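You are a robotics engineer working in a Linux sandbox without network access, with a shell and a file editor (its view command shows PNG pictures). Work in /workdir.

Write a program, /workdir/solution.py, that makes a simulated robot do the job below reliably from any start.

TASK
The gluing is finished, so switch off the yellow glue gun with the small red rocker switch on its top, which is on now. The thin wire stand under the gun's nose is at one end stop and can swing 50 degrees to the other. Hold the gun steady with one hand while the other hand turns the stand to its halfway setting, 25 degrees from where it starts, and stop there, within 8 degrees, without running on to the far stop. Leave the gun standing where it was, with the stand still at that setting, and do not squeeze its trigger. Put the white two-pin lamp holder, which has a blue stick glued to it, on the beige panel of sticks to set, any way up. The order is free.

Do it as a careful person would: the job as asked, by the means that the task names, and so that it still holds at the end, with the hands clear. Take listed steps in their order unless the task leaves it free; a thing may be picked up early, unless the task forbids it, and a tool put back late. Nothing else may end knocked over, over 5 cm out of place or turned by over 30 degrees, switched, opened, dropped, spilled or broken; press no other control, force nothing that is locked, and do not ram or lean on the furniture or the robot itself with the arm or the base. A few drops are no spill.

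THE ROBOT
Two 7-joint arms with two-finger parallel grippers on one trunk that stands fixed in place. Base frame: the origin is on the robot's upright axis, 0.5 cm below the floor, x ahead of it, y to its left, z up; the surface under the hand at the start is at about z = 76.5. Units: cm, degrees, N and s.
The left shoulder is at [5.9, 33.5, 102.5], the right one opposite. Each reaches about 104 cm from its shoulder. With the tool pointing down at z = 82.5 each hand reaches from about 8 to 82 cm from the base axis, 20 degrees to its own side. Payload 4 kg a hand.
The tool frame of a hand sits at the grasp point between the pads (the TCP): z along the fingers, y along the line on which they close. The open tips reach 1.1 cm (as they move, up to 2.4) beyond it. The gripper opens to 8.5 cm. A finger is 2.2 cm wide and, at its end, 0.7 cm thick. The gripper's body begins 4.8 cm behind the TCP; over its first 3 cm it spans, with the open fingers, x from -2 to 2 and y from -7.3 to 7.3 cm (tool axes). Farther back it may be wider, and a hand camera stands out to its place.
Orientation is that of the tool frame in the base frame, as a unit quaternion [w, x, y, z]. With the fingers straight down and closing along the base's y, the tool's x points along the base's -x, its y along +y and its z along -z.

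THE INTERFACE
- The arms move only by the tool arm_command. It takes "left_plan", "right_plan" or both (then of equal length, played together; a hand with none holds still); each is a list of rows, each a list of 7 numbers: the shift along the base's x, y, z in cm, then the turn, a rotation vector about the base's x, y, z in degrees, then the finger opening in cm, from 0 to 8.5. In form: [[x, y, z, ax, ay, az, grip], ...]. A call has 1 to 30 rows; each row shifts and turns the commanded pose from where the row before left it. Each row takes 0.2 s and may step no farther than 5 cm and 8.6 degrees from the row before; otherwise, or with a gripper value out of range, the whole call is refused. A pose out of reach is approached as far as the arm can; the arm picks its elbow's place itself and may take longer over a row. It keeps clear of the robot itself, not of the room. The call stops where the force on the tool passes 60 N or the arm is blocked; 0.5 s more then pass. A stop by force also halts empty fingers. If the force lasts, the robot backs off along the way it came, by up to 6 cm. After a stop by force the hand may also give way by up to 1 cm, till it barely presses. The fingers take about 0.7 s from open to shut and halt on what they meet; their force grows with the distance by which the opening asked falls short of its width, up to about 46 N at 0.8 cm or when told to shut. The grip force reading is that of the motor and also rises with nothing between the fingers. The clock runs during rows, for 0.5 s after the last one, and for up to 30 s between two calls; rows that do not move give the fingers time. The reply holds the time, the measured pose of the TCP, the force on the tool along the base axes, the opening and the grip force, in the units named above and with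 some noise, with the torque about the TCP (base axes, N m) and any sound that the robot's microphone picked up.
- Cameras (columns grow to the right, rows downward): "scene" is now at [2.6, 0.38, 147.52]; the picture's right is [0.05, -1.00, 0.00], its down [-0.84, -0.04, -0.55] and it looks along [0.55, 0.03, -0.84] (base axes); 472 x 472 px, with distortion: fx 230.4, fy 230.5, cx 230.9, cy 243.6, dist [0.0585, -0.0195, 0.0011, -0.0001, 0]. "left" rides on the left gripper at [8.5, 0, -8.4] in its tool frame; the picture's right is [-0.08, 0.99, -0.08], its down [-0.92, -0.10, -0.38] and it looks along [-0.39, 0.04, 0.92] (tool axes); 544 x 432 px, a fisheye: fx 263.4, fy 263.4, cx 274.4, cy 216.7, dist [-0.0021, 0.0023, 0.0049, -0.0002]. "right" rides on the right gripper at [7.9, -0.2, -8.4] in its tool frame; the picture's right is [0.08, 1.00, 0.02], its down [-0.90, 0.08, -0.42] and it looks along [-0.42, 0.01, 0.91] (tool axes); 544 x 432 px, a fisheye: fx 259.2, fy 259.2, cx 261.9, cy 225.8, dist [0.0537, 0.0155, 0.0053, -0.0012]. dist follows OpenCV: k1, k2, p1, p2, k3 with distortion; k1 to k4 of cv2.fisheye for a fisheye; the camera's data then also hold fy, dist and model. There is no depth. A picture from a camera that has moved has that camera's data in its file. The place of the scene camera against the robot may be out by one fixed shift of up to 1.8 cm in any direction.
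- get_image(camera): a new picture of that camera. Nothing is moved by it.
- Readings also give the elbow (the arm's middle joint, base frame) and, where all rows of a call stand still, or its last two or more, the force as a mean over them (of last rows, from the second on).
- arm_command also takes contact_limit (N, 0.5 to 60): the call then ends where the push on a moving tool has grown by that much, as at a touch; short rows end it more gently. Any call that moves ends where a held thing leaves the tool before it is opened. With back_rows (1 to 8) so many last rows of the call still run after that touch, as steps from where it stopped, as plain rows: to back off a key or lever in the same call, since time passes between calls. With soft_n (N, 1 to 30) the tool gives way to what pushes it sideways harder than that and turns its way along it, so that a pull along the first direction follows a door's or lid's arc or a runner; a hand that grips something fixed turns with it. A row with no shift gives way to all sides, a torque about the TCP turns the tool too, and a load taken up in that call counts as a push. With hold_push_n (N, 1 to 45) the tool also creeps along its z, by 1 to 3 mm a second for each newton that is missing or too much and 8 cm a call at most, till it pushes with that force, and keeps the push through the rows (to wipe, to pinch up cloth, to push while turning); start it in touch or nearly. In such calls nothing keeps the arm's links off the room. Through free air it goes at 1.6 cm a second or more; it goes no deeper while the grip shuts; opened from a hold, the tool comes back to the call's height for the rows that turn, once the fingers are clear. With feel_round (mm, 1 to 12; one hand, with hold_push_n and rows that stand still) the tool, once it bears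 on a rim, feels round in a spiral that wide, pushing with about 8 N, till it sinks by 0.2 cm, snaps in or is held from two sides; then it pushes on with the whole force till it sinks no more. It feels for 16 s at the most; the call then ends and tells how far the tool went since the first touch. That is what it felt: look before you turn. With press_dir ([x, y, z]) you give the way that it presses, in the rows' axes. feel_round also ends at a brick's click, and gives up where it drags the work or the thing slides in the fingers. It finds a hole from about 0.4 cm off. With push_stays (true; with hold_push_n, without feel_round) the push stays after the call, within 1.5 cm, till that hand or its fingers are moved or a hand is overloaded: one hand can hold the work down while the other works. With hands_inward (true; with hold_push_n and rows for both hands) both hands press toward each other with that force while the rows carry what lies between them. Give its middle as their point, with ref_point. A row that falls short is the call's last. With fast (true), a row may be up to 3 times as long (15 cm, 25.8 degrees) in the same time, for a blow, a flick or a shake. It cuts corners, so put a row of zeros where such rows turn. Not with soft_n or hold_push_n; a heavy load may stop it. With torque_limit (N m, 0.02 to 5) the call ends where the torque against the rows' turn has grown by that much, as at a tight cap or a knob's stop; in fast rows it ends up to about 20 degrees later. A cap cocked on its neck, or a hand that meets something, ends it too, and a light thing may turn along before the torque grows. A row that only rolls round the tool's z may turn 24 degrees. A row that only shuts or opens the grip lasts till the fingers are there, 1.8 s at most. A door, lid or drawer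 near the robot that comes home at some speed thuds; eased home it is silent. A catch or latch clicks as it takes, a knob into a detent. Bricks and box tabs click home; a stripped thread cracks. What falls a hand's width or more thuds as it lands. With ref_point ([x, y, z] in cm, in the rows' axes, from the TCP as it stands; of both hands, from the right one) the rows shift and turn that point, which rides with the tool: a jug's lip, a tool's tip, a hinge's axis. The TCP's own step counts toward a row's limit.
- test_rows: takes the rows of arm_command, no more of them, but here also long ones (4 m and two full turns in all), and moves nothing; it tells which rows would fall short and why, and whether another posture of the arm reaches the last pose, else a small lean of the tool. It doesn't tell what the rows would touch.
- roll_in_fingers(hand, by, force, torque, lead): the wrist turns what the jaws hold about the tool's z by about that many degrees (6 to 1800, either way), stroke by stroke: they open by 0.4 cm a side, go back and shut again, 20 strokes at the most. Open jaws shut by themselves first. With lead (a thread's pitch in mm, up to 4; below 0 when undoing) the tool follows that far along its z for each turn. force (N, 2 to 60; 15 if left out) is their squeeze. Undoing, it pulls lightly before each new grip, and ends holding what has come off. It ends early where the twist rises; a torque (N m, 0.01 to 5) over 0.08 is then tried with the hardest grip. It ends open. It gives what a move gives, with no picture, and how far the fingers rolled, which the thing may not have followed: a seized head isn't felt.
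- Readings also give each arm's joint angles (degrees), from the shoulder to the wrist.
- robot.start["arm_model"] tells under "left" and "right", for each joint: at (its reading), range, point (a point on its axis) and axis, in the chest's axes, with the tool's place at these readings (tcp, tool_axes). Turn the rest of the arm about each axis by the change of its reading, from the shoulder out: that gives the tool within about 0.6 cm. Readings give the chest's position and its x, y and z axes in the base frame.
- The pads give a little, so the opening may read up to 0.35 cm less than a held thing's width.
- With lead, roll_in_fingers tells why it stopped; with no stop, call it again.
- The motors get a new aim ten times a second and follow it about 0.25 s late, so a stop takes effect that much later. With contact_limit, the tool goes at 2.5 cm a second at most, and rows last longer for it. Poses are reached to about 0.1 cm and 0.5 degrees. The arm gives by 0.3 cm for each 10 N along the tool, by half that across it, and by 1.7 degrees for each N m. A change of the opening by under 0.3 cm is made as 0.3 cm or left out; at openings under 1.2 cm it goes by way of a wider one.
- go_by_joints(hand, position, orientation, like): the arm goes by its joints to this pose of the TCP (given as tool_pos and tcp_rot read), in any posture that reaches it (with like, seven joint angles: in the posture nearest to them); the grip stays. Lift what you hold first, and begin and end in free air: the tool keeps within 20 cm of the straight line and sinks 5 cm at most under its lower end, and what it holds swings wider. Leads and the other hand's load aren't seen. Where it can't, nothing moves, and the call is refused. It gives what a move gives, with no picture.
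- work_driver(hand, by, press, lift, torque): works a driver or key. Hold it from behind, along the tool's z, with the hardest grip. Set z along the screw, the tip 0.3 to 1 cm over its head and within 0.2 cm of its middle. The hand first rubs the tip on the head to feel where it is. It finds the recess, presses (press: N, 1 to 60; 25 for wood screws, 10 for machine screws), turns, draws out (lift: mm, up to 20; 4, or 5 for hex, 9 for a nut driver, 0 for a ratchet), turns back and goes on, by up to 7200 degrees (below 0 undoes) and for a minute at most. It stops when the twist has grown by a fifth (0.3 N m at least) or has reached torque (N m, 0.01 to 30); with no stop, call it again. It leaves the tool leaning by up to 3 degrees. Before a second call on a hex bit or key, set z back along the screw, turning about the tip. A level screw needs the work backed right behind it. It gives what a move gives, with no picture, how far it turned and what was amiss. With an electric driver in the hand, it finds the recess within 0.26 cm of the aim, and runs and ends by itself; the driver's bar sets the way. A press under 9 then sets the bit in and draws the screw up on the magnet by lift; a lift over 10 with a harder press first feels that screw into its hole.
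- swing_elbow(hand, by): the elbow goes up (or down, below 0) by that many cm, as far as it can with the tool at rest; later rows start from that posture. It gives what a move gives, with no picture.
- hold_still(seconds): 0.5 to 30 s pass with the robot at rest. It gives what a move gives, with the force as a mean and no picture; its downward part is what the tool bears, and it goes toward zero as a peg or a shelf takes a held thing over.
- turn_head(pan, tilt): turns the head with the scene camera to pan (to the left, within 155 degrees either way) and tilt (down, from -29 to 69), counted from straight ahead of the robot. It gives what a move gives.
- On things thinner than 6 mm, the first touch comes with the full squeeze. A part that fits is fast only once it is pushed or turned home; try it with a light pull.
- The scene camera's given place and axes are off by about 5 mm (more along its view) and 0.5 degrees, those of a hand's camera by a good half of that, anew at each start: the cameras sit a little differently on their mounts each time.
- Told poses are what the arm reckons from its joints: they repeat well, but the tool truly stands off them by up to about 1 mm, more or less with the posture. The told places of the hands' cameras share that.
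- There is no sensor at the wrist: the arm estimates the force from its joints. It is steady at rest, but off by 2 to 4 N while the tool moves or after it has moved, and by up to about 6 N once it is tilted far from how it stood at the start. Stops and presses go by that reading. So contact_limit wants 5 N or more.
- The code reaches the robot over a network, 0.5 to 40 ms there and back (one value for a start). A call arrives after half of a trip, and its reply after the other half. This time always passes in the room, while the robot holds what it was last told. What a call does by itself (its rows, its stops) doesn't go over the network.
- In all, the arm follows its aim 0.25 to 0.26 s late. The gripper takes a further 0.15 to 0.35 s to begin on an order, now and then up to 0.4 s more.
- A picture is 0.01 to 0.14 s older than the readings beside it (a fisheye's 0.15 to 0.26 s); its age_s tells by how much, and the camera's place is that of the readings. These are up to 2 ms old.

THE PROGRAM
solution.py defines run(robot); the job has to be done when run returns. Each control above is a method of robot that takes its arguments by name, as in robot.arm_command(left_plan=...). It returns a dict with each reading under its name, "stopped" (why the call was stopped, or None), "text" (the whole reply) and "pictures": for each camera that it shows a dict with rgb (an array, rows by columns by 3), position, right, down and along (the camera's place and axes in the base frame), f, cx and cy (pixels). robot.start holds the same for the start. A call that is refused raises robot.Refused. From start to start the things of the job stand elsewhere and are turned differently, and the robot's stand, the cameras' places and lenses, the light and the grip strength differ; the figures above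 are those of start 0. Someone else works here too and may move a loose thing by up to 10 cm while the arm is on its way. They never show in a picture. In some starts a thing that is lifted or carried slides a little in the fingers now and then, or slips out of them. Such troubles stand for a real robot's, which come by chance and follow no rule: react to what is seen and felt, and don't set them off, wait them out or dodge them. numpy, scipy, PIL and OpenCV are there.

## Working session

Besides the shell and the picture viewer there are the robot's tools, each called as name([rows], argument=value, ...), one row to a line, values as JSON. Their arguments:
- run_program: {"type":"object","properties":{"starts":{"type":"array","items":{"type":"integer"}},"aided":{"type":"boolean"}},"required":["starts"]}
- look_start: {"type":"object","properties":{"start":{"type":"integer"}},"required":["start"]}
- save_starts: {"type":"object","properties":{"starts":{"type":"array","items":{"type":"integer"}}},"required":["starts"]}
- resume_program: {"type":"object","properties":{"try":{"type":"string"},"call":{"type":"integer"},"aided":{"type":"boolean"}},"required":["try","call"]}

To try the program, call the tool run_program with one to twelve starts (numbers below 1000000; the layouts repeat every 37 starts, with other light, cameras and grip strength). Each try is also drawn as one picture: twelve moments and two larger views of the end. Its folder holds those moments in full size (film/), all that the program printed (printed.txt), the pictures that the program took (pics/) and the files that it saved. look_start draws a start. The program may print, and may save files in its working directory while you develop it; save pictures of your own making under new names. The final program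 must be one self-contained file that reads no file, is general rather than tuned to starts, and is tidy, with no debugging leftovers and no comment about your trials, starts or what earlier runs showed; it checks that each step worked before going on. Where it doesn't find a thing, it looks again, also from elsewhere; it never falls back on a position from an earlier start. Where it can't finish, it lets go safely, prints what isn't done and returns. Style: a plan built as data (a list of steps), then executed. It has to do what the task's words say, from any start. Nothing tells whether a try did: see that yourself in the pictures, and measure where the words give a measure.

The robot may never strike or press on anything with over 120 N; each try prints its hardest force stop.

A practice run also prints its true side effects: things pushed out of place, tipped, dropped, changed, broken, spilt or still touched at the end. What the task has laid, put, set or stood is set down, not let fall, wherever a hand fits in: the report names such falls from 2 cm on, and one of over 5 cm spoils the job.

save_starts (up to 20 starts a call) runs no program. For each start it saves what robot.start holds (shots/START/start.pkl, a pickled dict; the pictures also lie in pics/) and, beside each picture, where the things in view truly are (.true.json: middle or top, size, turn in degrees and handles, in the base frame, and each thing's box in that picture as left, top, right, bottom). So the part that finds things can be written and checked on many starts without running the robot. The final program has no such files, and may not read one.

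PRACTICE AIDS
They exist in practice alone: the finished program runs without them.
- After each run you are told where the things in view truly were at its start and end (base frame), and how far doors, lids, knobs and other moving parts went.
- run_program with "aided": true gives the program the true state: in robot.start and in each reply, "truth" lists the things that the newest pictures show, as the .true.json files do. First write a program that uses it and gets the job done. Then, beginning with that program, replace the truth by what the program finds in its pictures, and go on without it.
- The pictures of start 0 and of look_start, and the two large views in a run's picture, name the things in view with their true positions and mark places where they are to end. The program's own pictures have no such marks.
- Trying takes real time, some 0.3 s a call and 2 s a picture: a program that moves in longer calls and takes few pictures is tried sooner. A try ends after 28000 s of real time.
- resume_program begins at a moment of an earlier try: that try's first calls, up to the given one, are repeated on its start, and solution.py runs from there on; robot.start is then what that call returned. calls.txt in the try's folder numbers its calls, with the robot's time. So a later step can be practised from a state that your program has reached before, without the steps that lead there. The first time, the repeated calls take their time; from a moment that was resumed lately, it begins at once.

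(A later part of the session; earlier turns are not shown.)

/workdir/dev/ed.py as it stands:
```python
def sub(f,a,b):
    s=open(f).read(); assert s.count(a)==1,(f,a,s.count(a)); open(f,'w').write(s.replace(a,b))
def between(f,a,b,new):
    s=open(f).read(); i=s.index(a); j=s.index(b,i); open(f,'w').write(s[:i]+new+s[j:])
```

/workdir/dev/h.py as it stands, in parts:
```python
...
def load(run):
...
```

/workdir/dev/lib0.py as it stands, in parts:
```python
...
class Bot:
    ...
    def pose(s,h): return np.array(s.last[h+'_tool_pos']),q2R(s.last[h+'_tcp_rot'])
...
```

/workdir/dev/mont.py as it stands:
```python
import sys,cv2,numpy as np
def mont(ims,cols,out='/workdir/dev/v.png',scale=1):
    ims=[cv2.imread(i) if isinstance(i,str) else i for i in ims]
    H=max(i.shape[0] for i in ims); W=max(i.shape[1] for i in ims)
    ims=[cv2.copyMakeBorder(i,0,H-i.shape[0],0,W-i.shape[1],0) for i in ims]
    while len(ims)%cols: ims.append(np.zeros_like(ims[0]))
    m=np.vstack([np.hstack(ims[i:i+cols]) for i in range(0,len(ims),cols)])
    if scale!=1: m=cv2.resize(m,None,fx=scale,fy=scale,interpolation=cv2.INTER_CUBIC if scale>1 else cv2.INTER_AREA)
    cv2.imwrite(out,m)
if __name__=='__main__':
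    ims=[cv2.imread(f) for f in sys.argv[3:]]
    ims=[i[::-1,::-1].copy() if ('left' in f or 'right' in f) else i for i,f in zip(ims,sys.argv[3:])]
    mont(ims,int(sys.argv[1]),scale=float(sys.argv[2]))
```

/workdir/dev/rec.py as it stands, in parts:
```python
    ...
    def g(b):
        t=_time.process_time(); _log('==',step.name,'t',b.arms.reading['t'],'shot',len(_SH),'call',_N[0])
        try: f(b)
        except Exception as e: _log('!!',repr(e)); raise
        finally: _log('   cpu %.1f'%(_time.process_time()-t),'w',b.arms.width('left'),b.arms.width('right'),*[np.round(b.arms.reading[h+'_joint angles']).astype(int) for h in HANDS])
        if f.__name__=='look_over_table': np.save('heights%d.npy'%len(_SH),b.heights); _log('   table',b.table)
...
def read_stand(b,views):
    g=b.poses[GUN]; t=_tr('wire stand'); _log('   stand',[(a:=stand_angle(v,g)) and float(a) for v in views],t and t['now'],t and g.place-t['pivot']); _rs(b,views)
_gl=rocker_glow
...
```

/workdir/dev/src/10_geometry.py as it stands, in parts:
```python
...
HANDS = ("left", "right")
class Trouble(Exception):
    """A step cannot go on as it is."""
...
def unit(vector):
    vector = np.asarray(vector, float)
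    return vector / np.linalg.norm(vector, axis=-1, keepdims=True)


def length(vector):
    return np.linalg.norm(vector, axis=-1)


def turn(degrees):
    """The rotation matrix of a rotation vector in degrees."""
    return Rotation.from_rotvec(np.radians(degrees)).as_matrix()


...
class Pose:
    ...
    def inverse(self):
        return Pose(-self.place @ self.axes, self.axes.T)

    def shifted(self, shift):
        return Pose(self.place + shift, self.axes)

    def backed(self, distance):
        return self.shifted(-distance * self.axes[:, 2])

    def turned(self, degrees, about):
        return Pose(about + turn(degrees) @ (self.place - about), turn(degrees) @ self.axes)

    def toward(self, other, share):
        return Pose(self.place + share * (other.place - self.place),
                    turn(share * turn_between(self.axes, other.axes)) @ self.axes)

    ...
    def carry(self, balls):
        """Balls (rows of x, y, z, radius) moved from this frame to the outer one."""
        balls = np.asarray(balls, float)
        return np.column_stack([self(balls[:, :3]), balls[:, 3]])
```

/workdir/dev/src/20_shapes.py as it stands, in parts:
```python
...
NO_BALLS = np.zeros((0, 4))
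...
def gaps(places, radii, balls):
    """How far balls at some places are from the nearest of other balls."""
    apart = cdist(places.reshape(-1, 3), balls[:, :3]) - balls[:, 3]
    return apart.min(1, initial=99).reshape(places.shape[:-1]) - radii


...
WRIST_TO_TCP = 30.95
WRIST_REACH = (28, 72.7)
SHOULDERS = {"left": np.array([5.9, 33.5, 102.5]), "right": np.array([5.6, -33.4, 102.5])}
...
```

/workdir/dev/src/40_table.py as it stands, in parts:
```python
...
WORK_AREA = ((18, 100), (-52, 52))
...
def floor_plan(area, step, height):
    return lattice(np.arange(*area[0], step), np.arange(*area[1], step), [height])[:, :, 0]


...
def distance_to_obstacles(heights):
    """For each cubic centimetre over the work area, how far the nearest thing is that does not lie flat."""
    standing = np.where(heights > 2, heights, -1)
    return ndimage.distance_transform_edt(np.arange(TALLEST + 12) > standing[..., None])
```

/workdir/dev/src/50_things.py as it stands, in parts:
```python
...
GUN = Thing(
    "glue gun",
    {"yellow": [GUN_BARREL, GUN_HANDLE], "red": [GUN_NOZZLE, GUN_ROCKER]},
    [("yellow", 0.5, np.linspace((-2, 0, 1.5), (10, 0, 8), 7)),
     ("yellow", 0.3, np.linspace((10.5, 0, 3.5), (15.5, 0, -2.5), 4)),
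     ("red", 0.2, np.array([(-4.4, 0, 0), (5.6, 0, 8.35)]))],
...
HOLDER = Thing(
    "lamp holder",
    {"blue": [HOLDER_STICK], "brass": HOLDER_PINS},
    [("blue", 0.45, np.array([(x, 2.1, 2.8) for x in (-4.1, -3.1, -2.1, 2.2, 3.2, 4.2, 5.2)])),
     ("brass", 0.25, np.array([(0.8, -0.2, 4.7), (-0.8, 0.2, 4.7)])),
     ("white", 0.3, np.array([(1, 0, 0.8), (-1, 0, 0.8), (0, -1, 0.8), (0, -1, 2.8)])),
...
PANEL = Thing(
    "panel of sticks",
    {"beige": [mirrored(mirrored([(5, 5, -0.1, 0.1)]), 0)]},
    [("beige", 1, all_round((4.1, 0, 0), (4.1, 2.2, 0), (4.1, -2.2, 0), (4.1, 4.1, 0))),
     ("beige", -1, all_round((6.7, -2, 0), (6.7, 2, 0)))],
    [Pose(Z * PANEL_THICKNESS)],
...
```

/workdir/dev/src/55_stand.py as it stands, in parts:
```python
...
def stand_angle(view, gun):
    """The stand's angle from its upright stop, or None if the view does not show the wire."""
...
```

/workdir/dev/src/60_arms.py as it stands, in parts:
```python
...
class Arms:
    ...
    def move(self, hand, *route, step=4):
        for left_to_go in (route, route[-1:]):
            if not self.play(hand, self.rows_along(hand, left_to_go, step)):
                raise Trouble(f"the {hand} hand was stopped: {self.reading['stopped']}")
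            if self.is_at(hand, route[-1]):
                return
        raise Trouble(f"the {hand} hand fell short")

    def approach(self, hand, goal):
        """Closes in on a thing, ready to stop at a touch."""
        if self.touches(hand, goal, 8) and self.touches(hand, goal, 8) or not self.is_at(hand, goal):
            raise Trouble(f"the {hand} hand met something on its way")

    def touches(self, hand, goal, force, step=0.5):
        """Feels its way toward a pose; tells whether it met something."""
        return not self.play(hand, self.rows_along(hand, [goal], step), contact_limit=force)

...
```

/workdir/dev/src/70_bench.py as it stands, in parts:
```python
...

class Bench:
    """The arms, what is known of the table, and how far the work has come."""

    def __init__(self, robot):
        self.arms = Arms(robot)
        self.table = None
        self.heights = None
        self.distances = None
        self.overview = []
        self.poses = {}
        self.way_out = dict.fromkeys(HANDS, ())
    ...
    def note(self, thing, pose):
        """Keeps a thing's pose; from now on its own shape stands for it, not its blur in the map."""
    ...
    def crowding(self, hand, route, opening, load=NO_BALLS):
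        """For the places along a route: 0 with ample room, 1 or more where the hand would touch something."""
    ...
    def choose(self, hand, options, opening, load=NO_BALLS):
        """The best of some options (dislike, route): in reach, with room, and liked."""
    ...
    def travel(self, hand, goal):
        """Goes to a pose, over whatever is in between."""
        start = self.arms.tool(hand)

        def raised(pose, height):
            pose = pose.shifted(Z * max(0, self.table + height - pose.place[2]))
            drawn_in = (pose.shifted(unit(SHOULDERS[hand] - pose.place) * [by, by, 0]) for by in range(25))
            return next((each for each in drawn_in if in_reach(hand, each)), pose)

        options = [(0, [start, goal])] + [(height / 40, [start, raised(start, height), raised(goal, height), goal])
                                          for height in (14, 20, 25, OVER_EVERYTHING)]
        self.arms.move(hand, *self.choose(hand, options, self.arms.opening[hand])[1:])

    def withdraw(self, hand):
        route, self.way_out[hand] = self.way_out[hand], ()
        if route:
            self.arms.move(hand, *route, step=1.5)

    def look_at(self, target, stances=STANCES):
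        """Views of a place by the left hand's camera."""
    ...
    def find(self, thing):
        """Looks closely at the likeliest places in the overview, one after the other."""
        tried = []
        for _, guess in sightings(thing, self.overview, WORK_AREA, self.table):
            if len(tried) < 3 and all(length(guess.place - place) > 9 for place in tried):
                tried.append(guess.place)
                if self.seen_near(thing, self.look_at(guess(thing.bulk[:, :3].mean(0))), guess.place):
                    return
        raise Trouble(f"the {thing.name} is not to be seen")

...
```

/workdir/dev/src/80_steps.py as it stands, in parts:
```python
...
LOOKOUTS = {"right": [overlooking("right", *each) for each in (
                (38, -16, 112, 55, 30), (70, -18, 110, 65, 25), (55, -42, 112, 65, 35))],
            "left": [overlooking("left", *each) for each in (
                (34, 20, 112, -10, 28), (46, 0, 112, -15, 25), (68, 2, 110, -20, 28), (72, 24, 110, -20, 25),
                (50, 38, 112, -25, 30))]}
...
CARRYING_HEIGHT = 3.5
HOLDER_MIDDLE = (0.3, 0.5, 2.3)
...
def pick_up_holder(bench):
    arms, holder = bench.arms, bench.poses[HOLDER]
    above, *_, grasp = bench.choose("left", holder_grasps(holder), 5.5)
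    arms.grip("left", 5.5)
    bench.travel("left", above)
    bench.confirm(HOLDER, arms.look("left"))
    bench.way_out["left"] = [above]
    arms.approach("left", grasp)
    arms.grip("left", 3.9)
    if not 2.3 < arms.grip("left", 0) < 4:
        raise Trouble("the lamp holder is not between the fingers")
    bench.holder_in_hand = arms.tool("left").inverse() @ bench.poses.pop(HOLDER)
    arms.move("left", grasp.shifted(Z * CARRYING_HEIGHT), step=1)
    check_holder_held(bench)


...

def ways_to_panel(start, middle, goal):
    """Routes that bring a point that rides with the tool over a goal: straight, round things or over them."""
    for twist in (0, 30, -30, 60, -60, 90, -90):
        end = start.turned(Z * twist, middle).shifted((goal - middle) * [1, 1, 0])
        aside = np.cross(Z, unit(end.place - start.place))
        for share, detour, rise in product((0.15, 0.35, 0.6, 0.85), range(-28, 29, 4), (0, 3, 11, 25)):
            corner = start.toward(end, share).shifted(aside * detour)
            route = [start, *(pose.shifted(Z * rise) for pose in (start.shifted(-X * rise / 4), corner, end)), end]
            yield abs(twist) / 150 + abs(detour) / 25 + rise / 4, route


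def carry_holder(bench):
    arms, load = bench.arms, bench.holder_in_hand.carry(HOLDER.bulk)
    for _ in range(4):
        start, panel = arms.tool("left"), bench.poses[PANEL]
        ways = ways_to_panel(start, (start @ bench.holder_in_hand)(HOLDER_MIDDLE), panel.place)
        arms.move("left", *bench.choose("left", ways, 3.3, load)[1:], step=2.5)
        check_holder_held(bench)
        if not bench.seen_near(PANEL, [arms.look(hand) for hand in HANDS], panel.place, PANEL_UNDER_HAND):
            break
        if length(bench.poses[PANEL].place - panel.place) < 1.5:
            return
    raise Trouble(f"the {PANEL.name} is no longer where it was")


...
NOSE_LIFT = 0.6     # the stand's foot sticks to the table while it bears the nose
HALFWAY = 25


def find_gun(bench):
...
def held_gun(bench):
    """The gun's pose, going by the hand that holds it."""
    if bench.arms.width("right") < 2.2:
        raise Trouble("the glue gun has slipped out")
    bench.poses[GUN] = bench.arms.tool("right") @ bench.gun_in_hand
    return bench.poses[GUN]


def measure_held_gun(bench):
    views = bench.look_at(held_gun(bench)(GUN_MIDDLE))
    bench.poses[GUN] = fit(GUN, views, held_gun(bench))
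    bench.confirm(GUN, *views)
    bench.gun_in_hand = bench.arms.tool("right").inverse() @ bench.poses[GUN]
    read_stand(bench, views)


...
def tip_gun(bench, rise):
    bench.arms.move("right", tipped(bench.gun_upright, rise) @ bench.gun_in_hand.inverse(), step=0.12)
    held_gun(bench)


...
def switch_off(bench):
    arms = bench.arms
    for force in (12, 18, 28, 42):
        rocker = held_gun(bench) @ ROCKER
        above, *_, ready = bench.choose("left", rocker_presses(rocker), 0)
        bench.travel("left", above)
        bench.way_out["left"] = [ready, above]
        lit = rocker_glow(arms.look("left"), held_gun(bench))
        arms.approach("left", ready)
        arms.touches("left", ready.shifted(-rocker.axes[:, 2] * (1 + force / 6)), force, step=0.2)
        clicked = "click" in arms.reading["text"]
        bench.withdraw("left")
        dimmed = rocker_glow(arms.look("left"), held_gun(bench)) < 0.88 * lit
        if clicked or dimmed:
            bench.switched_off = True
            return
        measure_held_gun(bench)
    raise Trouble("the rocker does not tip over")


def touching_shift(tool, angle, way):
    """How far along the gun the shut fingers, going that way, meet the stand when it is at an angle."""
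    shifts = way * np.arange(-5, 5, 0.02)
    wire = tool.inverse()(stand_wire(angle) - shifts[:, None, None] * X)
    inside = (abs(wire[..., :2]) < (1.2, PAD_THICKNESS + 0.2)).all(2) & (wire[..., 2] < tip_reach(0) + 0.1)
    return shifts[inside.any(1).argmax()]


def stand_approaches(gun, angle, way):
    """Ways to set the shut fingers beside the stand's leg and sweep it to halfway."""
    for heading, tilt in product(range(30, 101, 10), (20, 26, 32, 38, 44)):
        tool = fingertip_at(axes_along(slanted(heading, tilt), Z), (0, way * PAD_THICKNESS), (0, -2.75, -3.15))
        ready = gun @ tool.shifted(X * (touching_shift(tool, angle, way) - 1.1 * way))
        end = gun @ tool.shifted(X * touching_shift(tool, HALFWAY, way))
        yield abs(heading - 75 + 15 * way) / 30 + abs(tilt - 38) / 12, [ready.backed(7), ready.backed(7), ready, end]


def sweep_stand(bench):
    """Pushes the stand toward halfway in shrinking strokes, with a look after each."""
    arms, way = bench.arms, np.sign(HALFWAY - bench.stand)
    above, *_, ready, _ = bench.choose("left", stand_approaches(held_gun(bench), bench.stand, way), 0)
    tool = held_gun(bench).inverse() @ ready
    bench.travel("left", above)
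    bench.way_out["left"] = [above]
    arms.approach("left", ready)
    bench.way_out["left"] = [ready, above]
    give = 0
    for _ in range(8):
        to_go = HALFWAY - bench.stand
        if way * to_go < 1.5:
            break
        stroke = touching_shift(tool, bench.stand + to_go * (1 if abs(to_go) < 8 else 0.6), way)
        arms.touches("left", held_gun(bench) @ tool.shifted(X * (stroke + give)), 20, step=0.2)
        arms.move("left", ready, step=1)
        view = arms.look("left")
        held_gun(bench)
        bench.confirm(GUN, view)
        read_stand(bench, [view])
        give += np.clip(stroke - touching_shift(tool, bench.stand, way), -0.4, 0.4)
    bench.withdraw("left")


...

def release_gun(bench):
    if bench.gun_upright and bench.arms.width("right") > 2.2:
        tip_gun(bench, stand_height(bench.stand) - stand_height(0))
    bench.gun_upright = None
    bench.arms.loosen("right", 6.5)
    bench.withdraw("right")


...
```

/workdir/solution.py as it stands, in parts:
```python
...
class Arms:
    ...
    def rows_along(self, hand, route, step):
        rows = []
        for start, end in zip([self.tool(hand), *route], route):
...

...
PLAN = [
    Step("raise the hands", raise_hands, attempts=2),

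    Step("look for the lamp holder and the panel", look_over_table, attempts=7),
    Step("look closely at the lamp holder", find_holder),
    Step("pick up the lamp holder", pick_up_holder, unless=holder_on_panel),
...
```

View /workdir/dev/v.png

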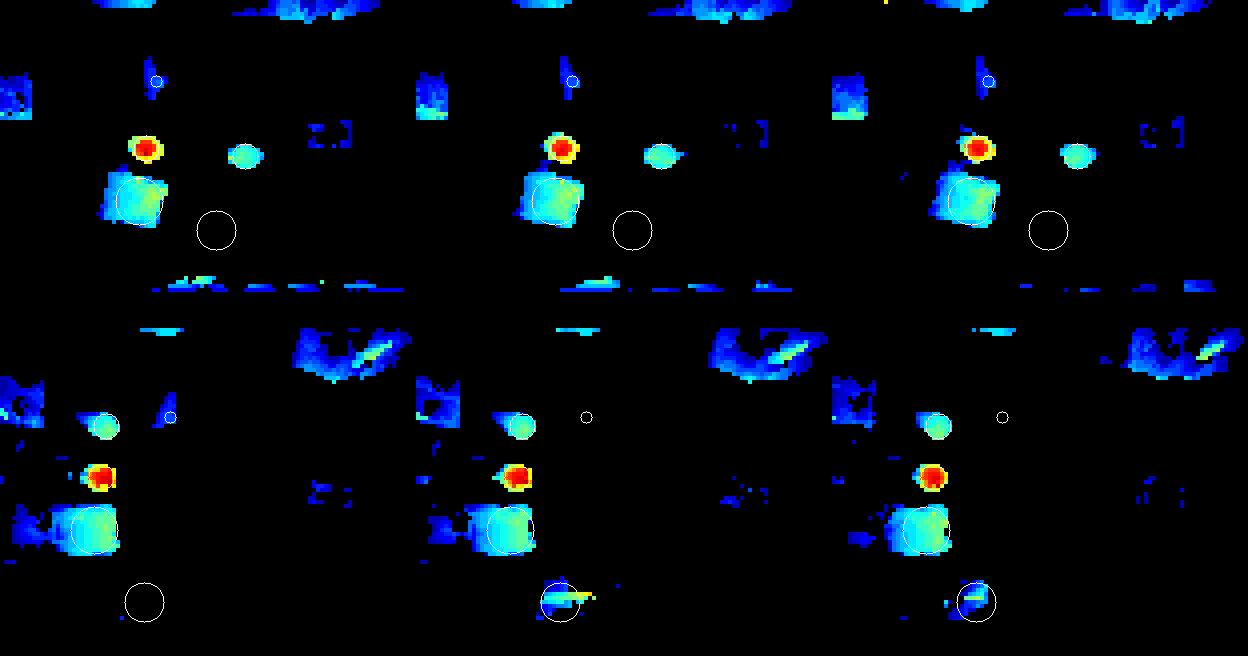

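```bash
cd /workdir/dev; python - <<'E'
from ed import *
A='src/60_arms.py'; B='src/70_bench.py'; S='src/80_steps.py'; T='src/50_things.py'; P='src/90_plan.py'
between(S,'def sweep_stand','def release_gun','''def push_stand(bench, goal, way, give):
    """One stroke toward an angle, longer by what the arms give. Tells by how much more they gave."""
    arms, gun = bench.arms, held_gun(bench)
    above, *_, ready, _ = bench.choose("left", stand_approaches(gun, bench.stand, way), 0)
    tool = gun.inverse() @ ready
    bench.travel("left", above)
    bench.way_out["left"] = [above]
    arms.approach("left", ready)
    bench.way_out["left"] = [ready, above]
    arms.touches("left", held_gun(bench) @ tool.shifted(X * (touching_shift(tool, goal, way) + way * give)), 15, step=0.2)
    bench.withdraw("left")
    measure_held_gun(bench)
    return way * (touching_shift(tool, goal, way) - touching_shift(tool, bench.stand, way))


def turn_stand(bench):
    """Pushes the stand toward halfway in shrinking strokes, with a look after each."""
    tip_gun(bench, NOSE_LIFT)
    measure_held_gun(bench)
    give = {1: 0.1, -1: 0.1}
    for _ in range(10):
        to_go = HALFWAY - SETTLING - bench.stand
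        if abs(to_go) <= 2.5:
            return
        way = 1 if to_go > 0 else -1
        tip_gun(bench, NOSE_LIFT)
        shortfall = push_stand(bench, bench.stand + to_go * (1 if abs(to_go) < 9 else 0.75), way, give[way])
        give[way] += np.clip(0.8 * shortfall, -0.4, 0.3)
    if abs(bench.stand - HALFWAY) > 5:
        raise Trouble(f"the stand stays at {bench.stand:.0f} degrees")


''')
sub(S,'HALFWAY = 25\n','HALFWAY = 25\nSETTLING = 1        # the stand folds this much further as it takes the weight again\n')
sub(S,'(12, 18, 28, 42)','(16, 22, 32, 44)')
between(S,'def ways_to_panel','def carry_holder','''def ways_to_panel(start, middle, goal):
    """Routes that bring a point that rides with the tool over a goal: straight, round things or over them."""
    detours = (0, 5, -5, 10, -10, 16, -16, 24, -24)
    for twist, rise in product((0, 35, -35, 70, -70), (0, 3, 10, 23)):
        end = start.turned(Z * twist, middle).shifted((goal - middle) * [1, 1, 0])
        aside = np.cross(Z, unit(end.place - start.place + 0.01 * X))
        for shares in ((0.08, 0.5), (0.25, 0.6), (0.45, 0.9)):
            corners = [start.toward(end, share) for share in shares]
            for first, second in product(detours, detours):
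                if abs(first - second) <= 16:
                    way = [start, corners[0].shifted(aside * first), corners[1].shifted(aside * second), end]
                    dislike = abs(twist) / 150 + (abs(first) + abs(second)) / 50 + rise / 4
                    yield dislike, [start, *(drawn_in("left", pose.shifted(Z * rise)) for pose in way), end]


''')
sub(B,'''

class Bench:''','''

def drawn_in(hand, pose):
    """The pose, brought level toward the shoulder as far as it is out of reach."""
    arm = pose.backed(WRIST_TO_TCP).place - SHOULDERS[hand]
    excess = length(arm[:2]) - np.sqrt(max(0, (WRIST_REACH[1] - 0.1) ** 2 - arm[2] ** 2))
    return pose.shifted(-max(0, excess) * unit(arm * [1, 1, 0]))


class Bench:''')
between(B,'            pose = pose.shifted(Z * max(0, self.table','        options = [(0, [start, goal])]','''            return drawn_in(hand, pose.shifted(Z * max(0, self.table + height - pose.place[2])))

''')
sub(S,'arms.move("left", grasp.shifted(Z * CARRYING_HEIGHT), step=1)','arms.move("left", drawn_in("left", grasp.shifted(Z * CARRYING_HEIGHT)), step=1)')
sub(B,'if len(tried) < 3 and all(','if all(')
sub('rec.py',"[(a:=stand_angle(v,g)) and float(a) for v in views]","[None if (a:=stand_angle(v,g)) is None else float(a) for v in views]")
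E
python - <<'E'
import json,glob,numpy as np,pickle
L=[]
for d in sorted(glob.glob('/workdir/shots/*')):
    T={}
    for f in glob.glob(d+'/**/*.true.json',recursive=True):
        j=json.load(open(f)); j=j if isinstance(j,list) else next(v for v in j.values() if isinstance(v,list))
        for t in j: T[t['name']]=t
    L.append(T)
print(len(L),sorted({n for T in L for n in T}))
for a in('water bottle','bead jar','stick lamp shade'):
    P=np.array([T[a]['centre'] for T in L if a in T]); print(a,len(P),P.min(0),P.max(0),{b:round(min(np.linalg.norm(np.subtract(T[a]['centre'],T[b]['centre'])[:2]) for T in L if a in T and b in T),1) for b in('lamp holder','stick panel','glue gun','stick lamp shade','bead jar')})
pickle.dump(L,open('layouts.pkl','wb'))
E
```

```text
40 ['bead jar', 'bead jar lid', 'beige peg jaw', 'brown peg jaw', 'glue gun', 'glue gun switch', 'hot glue stick', 'lamp holder', 'lid', 'popsicle stick', 'refill tray', 'square-ended popsicle stick', 'stick lamp shade', 'stick offcut', 'stick panel', 'water bottle', 'wire stand', 'wooden peg']
water bottle 19 [ 35.9 -43.4  85.8] [68.2 21.6 87.6] {'lamp holder': np.float64(12.3), 'stick panel': np.float64(19.8), 'glue gun': np.float64(16.5), 'stick lamp shade': np.float64(14.3), 'bead jar': np.float64(24.5)}
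bead jar 18 [ 53.6 -33.   79.9] [69.2 26.4 81.6] {'lamp holder': np.float64(13.2), 'stick panel': np.float64(21.3), 'glue gun': np.float64(16.8), 'stick lamp shade': np.float64(15.6), 'bead jar': np.float64(0.0)}
stick lamp shade 40 [36.  13.  79.5] [54.  33.3 81.4] {'lamp holder': np.float64(26.3), 'stick panel': np.float64(16.2), 'glue gun': np.float64(46.4), 'stick lamp shade': np.float64(0.0), 'bead jar': np.float64(15.6)}
```

```bash
cd /workdir/dev; cat > mc.py <<'E'
"""planning Monte-Carlo with a fake robot: python mc.py first last [moved]"""
import h
from h import *
L=pickle.load(open('layouts.pkl','rb'))
class Fake(Arms):
    def __init__(s,_): s.p={k:LOOKOUTS[k][-1] for k in HANDS}; s.opening=dict.fromkeys(HANDS,8.5); s.reading={'text':'click'}; s.w={'left':3.3,'right':2.93}; s.top=0
    def tool(s,k): return s.p[k]
    def width(s,k): return s.opening[k] or s.w[k]
    def move(s,k,*r,step=4): s.p[k]=r[-1]; s.top=max(s.top,*(p.place[2] for p in r))
    def touches(s,k,g,f,step=1): s.p[k]=g; return False
    def play(s,*a,**k): return True
    def reaches(s,k,r): return True
    def look(s,k): return None
    def take_posture(s,k,p,j): s.p[k]=p
h.Arms=Fake; h.fit=lambda t,v,g,*a:g; h.borne_out=lambda *a:True; h.rocker_glow=lambda *a:1
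def rs(b,v): b.stand=b.true_stand
h.read_stand=rs; ps=h.push_stand
def push(b,goal,way,give):
    b.true_stand={0:17,17:31,31:24}[b.true_stand]; return ps(b,goal,way,give)
h.push_stand=push
def seen(b,t,v,p,sure=None): b.note(t,b.true[t]); return True
Bench.seen_near=seen
def world(seed,moved):
    R=np.random.default_rng(seed); T=L[seed%40]; b=Bench(None); g=T['glue gun']; b.table=g['centre'][2]-3.85
    A=turn(Z*(g['yaw']+179.2)); G=Pose(g['centre']-A@[6.45,0,-.2],A); l=T['lamp holder']
    H=Pose([*l['centre'][:2],b.table],turn(Z*(l['yaw']-166))); P=Pose([*T['stick panel']['centre'][:2],b.table+.4])
    F=floor_plan(WORK_AREA,1,0)[...,:2]; M=np.zeros(F.shape[:2],int); s=T['stick lamp shade']
    M[(abs((F-s['centre'][:2])@turn(Z*s['yaw'])[:2,:2])<6.8).all(2)]=11; O=[np.array(s['centre'][:2])]
    for ht in(22,11):
        while 1:
            c=R.uniform((40,-35),(76,30))
            if length(c-H.place[:2])>12.3 and length(c-P.place[:2])>19 and length(c-g['centre'][:2])>16.5 and min(length(c-o) for o in O)>14: break
        O.append(c); M[length(F-c)<4.3]=min(ht,17); M[length(F-c)<3]=ht
    while moved:
        d=turn(Z*R.uniform(0,360))@X*R.uniform(3,10); K=Pose(H.place+d,turn(Z*R.uniform(0,360) if moved>1 else Z*0)@H.axes)@HOLDER.rests[R.integers(5) if moved>1 else 0]
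        q=K.carry(HOLDER.bulk)
        if gaps(q[:,:3],q[:,3],G.carry(GUN.bulk)).min()>3 and min(length(q[:,:2]-o).min() for o in O)>7: H=K; break
    b.heights=M; b.distances=distance_to_obstacles(M); b.true={GUN:G,HOLDER:H,PANEL:P}; b.true_stand=0
    b.note(GUN,G); b.note(PANEL,P); return b,O
def find(b,t): b.look_at(b.true[t](t.bulk[:,:3].mean(0))); b.note(t,b.true[t])
Bench.find=find
ch=Bench.choose
def choose(s,hand,options,opening,load=NO_BALLS):
    who=sys._getframe(1).f_code.co_name
    try: r=ch(s,hand,options,opening,load)
    except Trouble: s.notes.append('NO '+who); raise
    c=s.crowding(hand,r,opening,load).max()
    if c>.3: s.notes.append('%s %.2f'%(who,c))
    return r
Bench.choose=choose
if __name__=='__main__':
  for seed in range(int(sys.argv[1]),int(sys.argv[2])):
    moved=int((sys.argv+[0])[3]); b,O=world(seed,moved); b.notes=[]; t0=time.time()
    for job in ([find_holder,pick_up_holder,carry_holder,set_down_holder,check_holder],[find_gun,hold_gun,switch_off,turn_stand,release_gun,check_gun])[:1 if moved else 2]:
        try:
            for f in job+[clear_hands]:
                b.arms.top=0
                if f is set_down_holder: b.true[HOLDER]=(b.arms.tool('left')@b.holder_in_hand).shifted(-3.1*Z)
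                if f is hold_gun: b.arms.w['left']=0
                f(b)
                if f is carry_holder and b.arms.top-b.table>8: b.notes.append('top %.0f'%(b.arms.top-b.table))
        except Trouble as e: b.notes.append('FAIL '+f.__name__); b.arms=Fake(0); b.way_out=dict.fromkeys(HANDS,())
    if b.notes: print(seed,b.notes,'H',b.true[HOLDER].place[:2].round(),'G',b.true[GUN].place[:2].round(),O[1].round(),O[2].round(),'%.0fs'%(time.time()-t0),flush=True)
E
export OMP_NUM_THREADS=1 OPENBLAS_NUM_THREADS=1; (timeout 550 python mc.py 0 60 > a.txt 2>&1 & timeout 550 python mc.py 60 120 > b.txt 2>&1; wait); cat a.txt b.txt | cut -c1-200
```

```text
4 ['NO hold_gun', 'FAIL hold_gun'] H [31.  6.] G [84.  0.] [ 75. -30.] [ 62. -11.] 1s
10 ['hold_gun 0.41', 'travel 0.35', 'travel 0.35'] H [46.  7.] G [ 86. -10.] [ 70. -25.] [70. 26.] 1s
14 ['top 10'] H [37.  0.] G [85. -4.] [65. 21.] [63.  1.] 8s
17 ['NO hold_gun', 'FAIL hold_gun'] H [29.  7.] G [82. -2.] [ 70. -25.] [ 60. -11.] 1s
18 ['hold_gun 0.44'] H [ 50. -16.] G [87. -1.] [54. 12.] [ 74. -33.] 1s
20 ['push_stand 0.34'] H [ 37. -11.] G [83. -6.] [ 55. -30.] [65. -6.] 1s
21 ['hold_gun 0.33', 'travel 0.32', 'travel 0.32'] H [31. 14.] G [85. -7.] [ 66. -29.] [ 48. -23.] 1s
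23 ['top 10'] H [ 42. -16.] G [82.  1.] [65.  7.] [41.  8.] 9s
24 ['NO hold_gun', 'FAIL hold_gun'] H [40. -8.] G [83. -5.] [61. -2.] [ 71. -29.] 3s
29 ['top 10'] H [ 37. -22.] G [84. -5.] [42. -2.] [ 59. -18.] 4s
31 ['NO hold_gun', 'FAIL hold_gun'] H [31. 15.] G [83. -9.] [ 73. -31.] [64. -4.] 1s
33 ['NO hold_gun', 'FAIL hold_gun'] H [ 48. -13.] G [86. -2.] [ 73. -18.] [67.  0.] 1s
37 ['top 17'] H [ 45. -12.] G [85. -7.] [65.  8.] [42. 11.] 15s
38 ['top 17'] H [33. 18.] G [85. -4.] [ 57. -19.] [66.  6.] 6s
40 ['NO hold_gun', 'FAIL hold_gun'] H [31. 15.] G [83. -9.] [ 74. -31.] [65. 25.] 1s
42 ['push_stand 0.77', 'push_stand 0.73', 'push_stand 0.38'] H [38. -0.] G [83.  1.] [ 56. -20.] [70.  6.] 1s
44 ['top 10'] H [31.  6.] G [84.  0.] [ 44. -18.] [64.  5.] 9s
45 ['top 17'] H [38.  9.] G [84. -3.] [61. -1.] [58. 16.] 10s
46 ['NO hold_gun', 'FAIL hold_gun'] H [38. -6.] G [82. -6.] [ 73. -30.] [63. 15.] 1s
52 ['top 17'] H [ 48. -13.] G [86. -2.] [62.  2.] [ 59. -35.] 10s
57 ['push_stand 0.84', 'travel 0.84', 'travel 0.84'] H [29.  7.] G [82. -2.] [65. -5.] [ 54. -25.] 1s
58 ['hold_gun 0.68', 'travel 0.59', 'travel 0.59'] H [ 50. -16.] G [87. -1.] [ 70. -26.] [59. 25.] 1s
61 ['pick_up_holder 0.59', 'travel 0.77', 'carry_holder 0.46'] H [31. 14.] G [85. -7.] [64. 11.] [76. 27.] 16s
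64 ['NO hold_gun', 'FAIL hold_gun'] H [40. -8.] G [83. -5.] [ 71. -30.] [ 45. -33.] 1s
66 ['top 10', 'NO push_stand', 'FAIL turn_stand'] H [40. -1.] G [ 83. -11.] [69. -1.] [ 57. -18.] 5s
69 ['top 17'] H [ 37. -22.] G [84. -5.] [61. -1.] [57. 18.] 13s
72 ['NO hold_gun', 'FAIL hold_gun'] H [ 38. -18.] G [81. -8.] [ 70. -35.] [65. -6.] 1s
74 ['push_stand 0.89', 'push_stand 0.89', 'travel 0.34', 'travel 0.34', 'NO push_stand', 'FAIL turn_stand'] H [42. -3.] G [87. -5.] [72. -1.] [59. 28.] 2s
75 ['top 17'] H [38.  1.] G [82. -4.] [ 48. -25.] [64.  9.] 10s
77 ['push_stand 0.47', 'travel 0.47', 'travel 0.47', 'push_stand 0.53', 'travel 0.53', 'travel 0.53', 'push_stand 0.35'] H [ 45. -12.] G [85. -7.] [68.  1.] [ 69. -29.] 2s
78 ['top 10'] H [33. 18.] G [85. -4.] [53.  2.] [ 54. -14.] 7s
79 ['NO hold_gun', 'FAIL hold_gun'] H [33. -5.] G [84. -6.] [ 73. -30.] [ 43. -27.] 1s
80 ['hold_gun 0.66', 'travel 0.34', 'travel 0.34'] H [31. 15.] G [83. -9.] [ 67. -34.] [ 61. -20.] 1s
82 ['NO hold_gun', 'FAIL hold_gun'] H [38. -0.] G [83.  1.] [55. 26.] [ 74. -26.] 1s
89 ['hold_gun 0.39'] H [34.  8.] G [82. -9.] [61. 15.] [ 66. -34.] 1s
91 ['top 10'] H [27. 10.] G [80.  2.] [50. 24.] [54.  2.] 4s
96 ['hold_gun 0.63', 'travel 0.39', 'travel 0.39'] H [39. 11.] G [83.  4.] [60. -3.] [ 73. -20.] 1s
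98 ['hold_gun 0.49'] H [ 50. -16.] G [87. -1.] [64.  2.] [ 73. -18.] 8s
99 ['NO hold_gun', 'FAIL hold_gun'] H [33. -7.] G [82. -9.] [58.  2.] [ 68. -32.] 6s
103 ['NO hold_gun', 'FAIL hold_gun'] H [ 41. -16.] G [82.  1.] [ 71. -28.] [50.  8.] 1s
106 ['push_stand 0.34'] H [40. -0.] G [ 83. -11.] [ 52. -23.] [66. -9.] 1s
107 ['push_stand 0.76', 'push_stand 0.76', 'NO push_stand', 'FAIL turn_stand'] H [ 35. -15.] G [79. -8.] [63. -4.] [ 58. -30.] 1s
110 ['top 17'] H [ 28. -14.] G [ 79. -11.] [ 59. -18.] [58.  7.] 10s
112 ['top 10', 'NO hold_gun', 'FAIL hold_gun'] H [ 38. -18.] G [81. -8.] [ 69. -34.] [57. -3.] 4s
115 ['top 17'] H [38.  1.] G [82. -4.] [65.  4.] [60. 18.] 10s
117 ['NO hold_gun', 'FAIL hold_gun'] H [ 45. -12.] G [85. -7.] [ 72. -25.] [ 65. -10.] 1s
119 ['NO hold_gun', 'FAIL hold_gun'] H [33. -5.] G [84. -6.] [ 69. -26.] [60. 29.] 1s
```

```bash
cd /workdir/dev; cat > t21.py <<'E'
from h import *
L=pickle.load(open('layouts.pkl','rb'))
for r in sorted(glob.glob('/workdir/runs/*/shots.pkl')):
    T={}
    for s in pickle.load(open(r,'rb'))[:9][::-1]:
        for t in s.get('truth',[]): T[t['name']]=t
    if 'glue gun' in T and 'lamp holder' in T: L.append(T)
im=np.full((700,700,3),255,np.uint8)
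for T in L:
    g=T['glue gun']; A=turn(Z*(g['yaw']+179.2)); G=Pose(g['centre']-A@[6.45,0,-.2],A).inverse()
    for n,c in(('water bottle',(255,0,0)),('bead jar',(0,160,0)),('lamp holder',(0,0,255)),('refill tray',(150,150,150)),('stick panel',(0,200,255))):
        if n in T: p=G(T[n]['centre']); cv2.circle(im,(int(350+p[0]*7),int(100-p[1]*7)),5,c,-1)
cv2.line(im,(350-35,100),(350+120,100),(0,0,0),8)
for k in range(-50,51,10): cv2.line(im,(350+7*k,0),(350+7*k,700),(200,200,200)); cv2.line(im,(0,450+7*k),(700,450+7*k),(200,200,200))
cv2.imwrite('v.png',im[50:560])
E
python t21.py
```

```text
(no output)
```

View /workdir/dev/v.png

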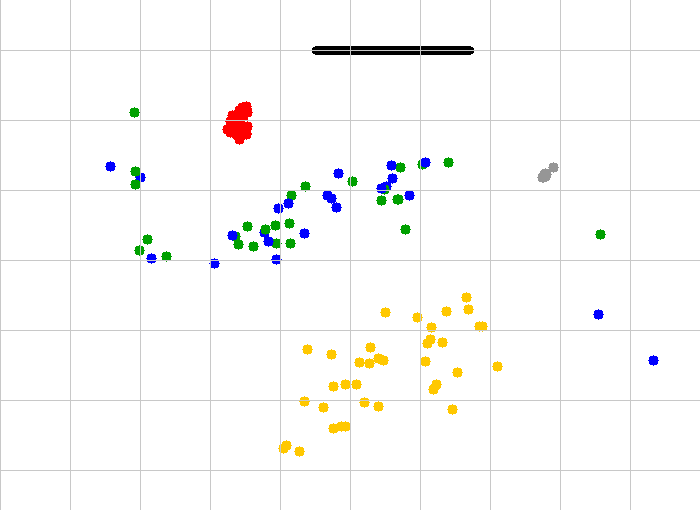

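```bash
cd /workdir/dev; python - <<'E'
from ed import *
S='src/80_steps.py'
sub(S,'product(range(30, 101, 10), (20, 26, 32, 38, 44))','product(range(20, 111, 10), (14, 20, 26, 32, 38, 44))')
sub(S,'''        yield abs(heading - 75 + 15 * way) / 30 + abs(tilt - 38) / 12, [ready.backed(7), ready.backed(7), ready, end]''','''        above = ready.backed(2.5).shifted(Z * 2)
        yield abs(heading - 75 + 15 * way) / 30 + abs(tilt - 38) / 12, [above, above, ready, end]''')
sub('mc.py','''            c=R.uniform((40,-35),(76,30))
''','''            k=R.uniform((-35,-31,0),(15,-8,0)); c=G(k)[:2]
            if k[0]>-25 and k[1]>-15.7: continue
''')
E
export OMP_NUM_THREADS=1 OPENBLAS_NUM_THREADS=1; (timeout 550 python mc.py 0 80 > a.txt 2>&1 & timeout 550 python mc.py 0 60 2 > b.txt 2>&1; wait); cat a.txt | grep -v "\['top 10'\]" | cut -c1-170; echo; cat b.txt | grep -v "\['top 1.'\]" | cut -c1-170
```

```text
14 ['top 17'] H [37.  0.] G [85. -4.] [61. -8.] [60.  9.] 9s
16 ['top 17'] H [39. 11.] G [83.  4.] [62. 13.] [66. -8.] 10s
17 ['top 17'] H [29.  7.] G [82. -2.] [54. -5.] [59. 18.] 9s
21 ['push_stand 0.57', 'travel 0.71', 'travel 0.71'] H [31. 14.] G [85. -7.] [67. -6.] [76. 27.] 1s
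22 ['top 17'] H [42. -9.] G [83. -1.] [59. 18.] [63.  3.] 9s
23 ['top 17', 'push_stand 0.36', 'travel 0.36', 'travel 0.36', 'push_stand 0.50', 'push_stand 0.62'] H [ 41. -16.] G [82.  1.] [66.  2.] [68. 31.] 13s
26 ['top 17'] H [40. -0.] G [ 83. -11.] [62.  6.] [ 61. -19.] 11s
27 ['top 17'] H [ 35. -15.] G [79. -8.] [55. -4.] [58. 30.] 11s
29 ['top 17'] H [ 37. -22.] G [84. -5.] [68. 30.] [59.  2.] 11s
30 ['top 17'] H [ 28. -14.] G [ 79. -11.] [55. -1.] [ 55. -17.] 14s
37 ['push_stand 0.31', 'travel 0.31', 'travel 0.31', 'push_stand 0.41', 'travel 0.41', 'travel 0.41', 'NO push_stand', 'FAIL turn_stand'] H [ 45. -12.] G [85. -7.] [70. -
40 ['top 17'] H [31. 15.] G [83. -9.] [77. 26.] [64.  8.] 7s
42 ['top 17'] H [38. -0.] G [83.  1.] [62. -1.] [62. 15.] 10s
43 ['top 17'] H [32.  9.] G [81. -4.] [52.  3.] [63. -8.] 9s
48 ['push_stand 0.46', 'travel 0.41', 'travel 0.41', 'push_stand 0.56', 'travel 0.38', 'travel 0.38', 'push_stand 0.78', 'travel 0.31', 'travel 0.31'] H [ 27. -11.] G [80
49 ['push_stand 0.77', 'travel 0.77', 'travel 0.77', 'push_stand 0.87', 'travel 0.87', 'travel 0.87'] H [34.  8.] G [82. -9.] [68. -1.] [80. 22.] 2s
52 ['push_stand 0.37', 'push_stand 0.37'] H [ 48. -13.] G [86. -2.] [69.  4.] [70. 34.] 2s
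57 ['top 17'] H [29.  7.] G [82. -2.] [62.  2.] [64. 19.] 10s
60 ['top 17'] H [ 37. -11.] G [83. -6.] [65.  3.] [ 62. -16.] 11s
61 ['top 17'] H [31. 14.] G [85. -7.] [64. -2.] [59. 12.] 11s
66 ['top 17'] H [40. -0.] G [ 83. -11.] [65. -2.] [71. 23.] 9s
67 ['top 17'] H [ 35. -15.] G [79. -8.] [53. 11.] [56. -5.] 10s
77 ['top 17'] H [ 45. -12.] G [85. -7.] [66. -7.] [66. 17.] 10s
78 ['top 17'] H [33. 18.] G [85. -4.] [62. -5.] [67. 17.] 7s

0 ['pick_up_holder 0.34'] H [31. 13.] G [83. -9.] [60.  0.] [81. 27.] 8s
5 ['top 8'] H [37. 10.] G [84. -3.] [59. 24.] [ 66. -14.] 1s
8 ['top 8'] H [ 28. -10.] G [80. -4.] [56. 11.] [62. 27.] 1s
9 ['top 8'] H [33.  9.] G [82. -9.] [ 56. -11.] [80. 28.] 0s
12 ['top 8'] H [ 49. -13.] G [86. -2.] [65. 26.] [79. 31.] 1s
13 ['top 8'] H [37.  2.] G [79.  0.] [ 53. -10.] [63. 34.] 0s
21 ['top 8'] H [30. 14.] G [85. -7.] [67. -6.] [76. 27.] 0s
34 ['top 8'] H [41. -2.] G [87. -5.] [80. 31.] [67. -0.] 4s
42 ['pick_up_holder 0.57', 'top 16'] H [37. -2.] G [83.  1.] [62. -1.] [62. 15.] 11s
51 ['top 8'] H [28. 12.] G [80.  2.] [55. -7.] [70. 31.] 1s
52 ['top 8'] H [ 49. -13.] G [86. -2.] [69.  4.] [70. 34.] 1s
59 ['top 8'] H [32. -6.] G [82. -9.] [62. 15.] [84. 27.] 1s
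```

```bash
cd /workdir/dev; python - <<'E'
from ed import *
S='src/80_steps.py'
sub(S,'product(range(20, 111, 10), (14, 20, 26, 32, 38, 44))','product(range(10, 121, 10), range(14, 57, 6))')
E
export OMP_NUM_THREADS=1; for s in 21 37 48 49; do python mc.py $s $((s+1)) | cut -c1-200; done
cat > inj.py <<'E'

# ---- DEV: lays the holder on its side once, mislocates the panel once, overshoots the stand once
_once=set()
def _first(k):
    new=k not in _once; _once.add(k); return new
_step={s.name.split()[0]:s for s in PLAN}
_carry=_step['carry'].action
def _bad_carry(b):
    R=np.random.default_rng(int(abs(b.arms.robot.start['left_tool_pos'][0])*100))
    if _first('drop'):
        a=b.arms; P=b.poses[PANEL]; t=a.tool('left'); goal=P.place+unit((t.place-P.place)*[1,1,0])*R.uniform(3,11)
        a.move('left',*b.choose('left',ways_to_panel(t,(t@b.holder_in_hand)(HOLDER_MIDDLE),goal),3.3,b.holder_in_hand.carry(HOLDER.bulk))[1:])
        t=a.tool('left'); a.play('left',a.rows_along('left',[t.turned(t.axes[:,1]*R.choice([-38,-30,35,42])+t.axes[:,0]*R.uniform(-15,15),t.place).shifted(Z*R.uniform(0,2))],4))
        a.opening['left']=6; a.play('left',np.zeros((2,6))); b.holder_in_hand=None; a.move('left',a.tool('left').shifted(Z*8),t.shifted(Z*10))
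        raise Trouble('dev drop')
    if _first('panel'): b.poses[PANEL]=b.poses[PANEL].shifted(turn(Z*R.uniform(0,360))@X*R.uniform(4,10))
    _carry(b)
_step['carry'].action=_bad_carry
_push=push_stand
def push_stand(b,goal,way,give):
    return _push(b,38 if _first('stand') else goal,way,give)
E
cat src/*.py rec.py inj.py > ../solution.py
```

```text
21 ['push_stand 0.46', 'travel 0.32', 'travel 0.32'] H [31. 14.] G [85. -7.] [67. -6.] [76. 27.] 2s
37 ['NO push_stand', 'FAIL turn_stand'] H [ 45. -12.] G [85. -7.] [70. -3.] [81. 25.] 3s
48 ['push_stand 0.36', 'push_stand 0.36', 'push_stand 0.43', 'travel 0.43', 'travel 0.59'] H [ 27. -11.] G [80. -4.] [64. -1.] [ 49. -12.] 7s
49 ['push_stand 0.77', 'travel 0.77', 'travel 0.77', 'push_stand 0.87', 'travel 0.87', 'travel 0.87'] H [34.  8.] G [82. -9.] [68. -1.] [80. 22.] 2s
```

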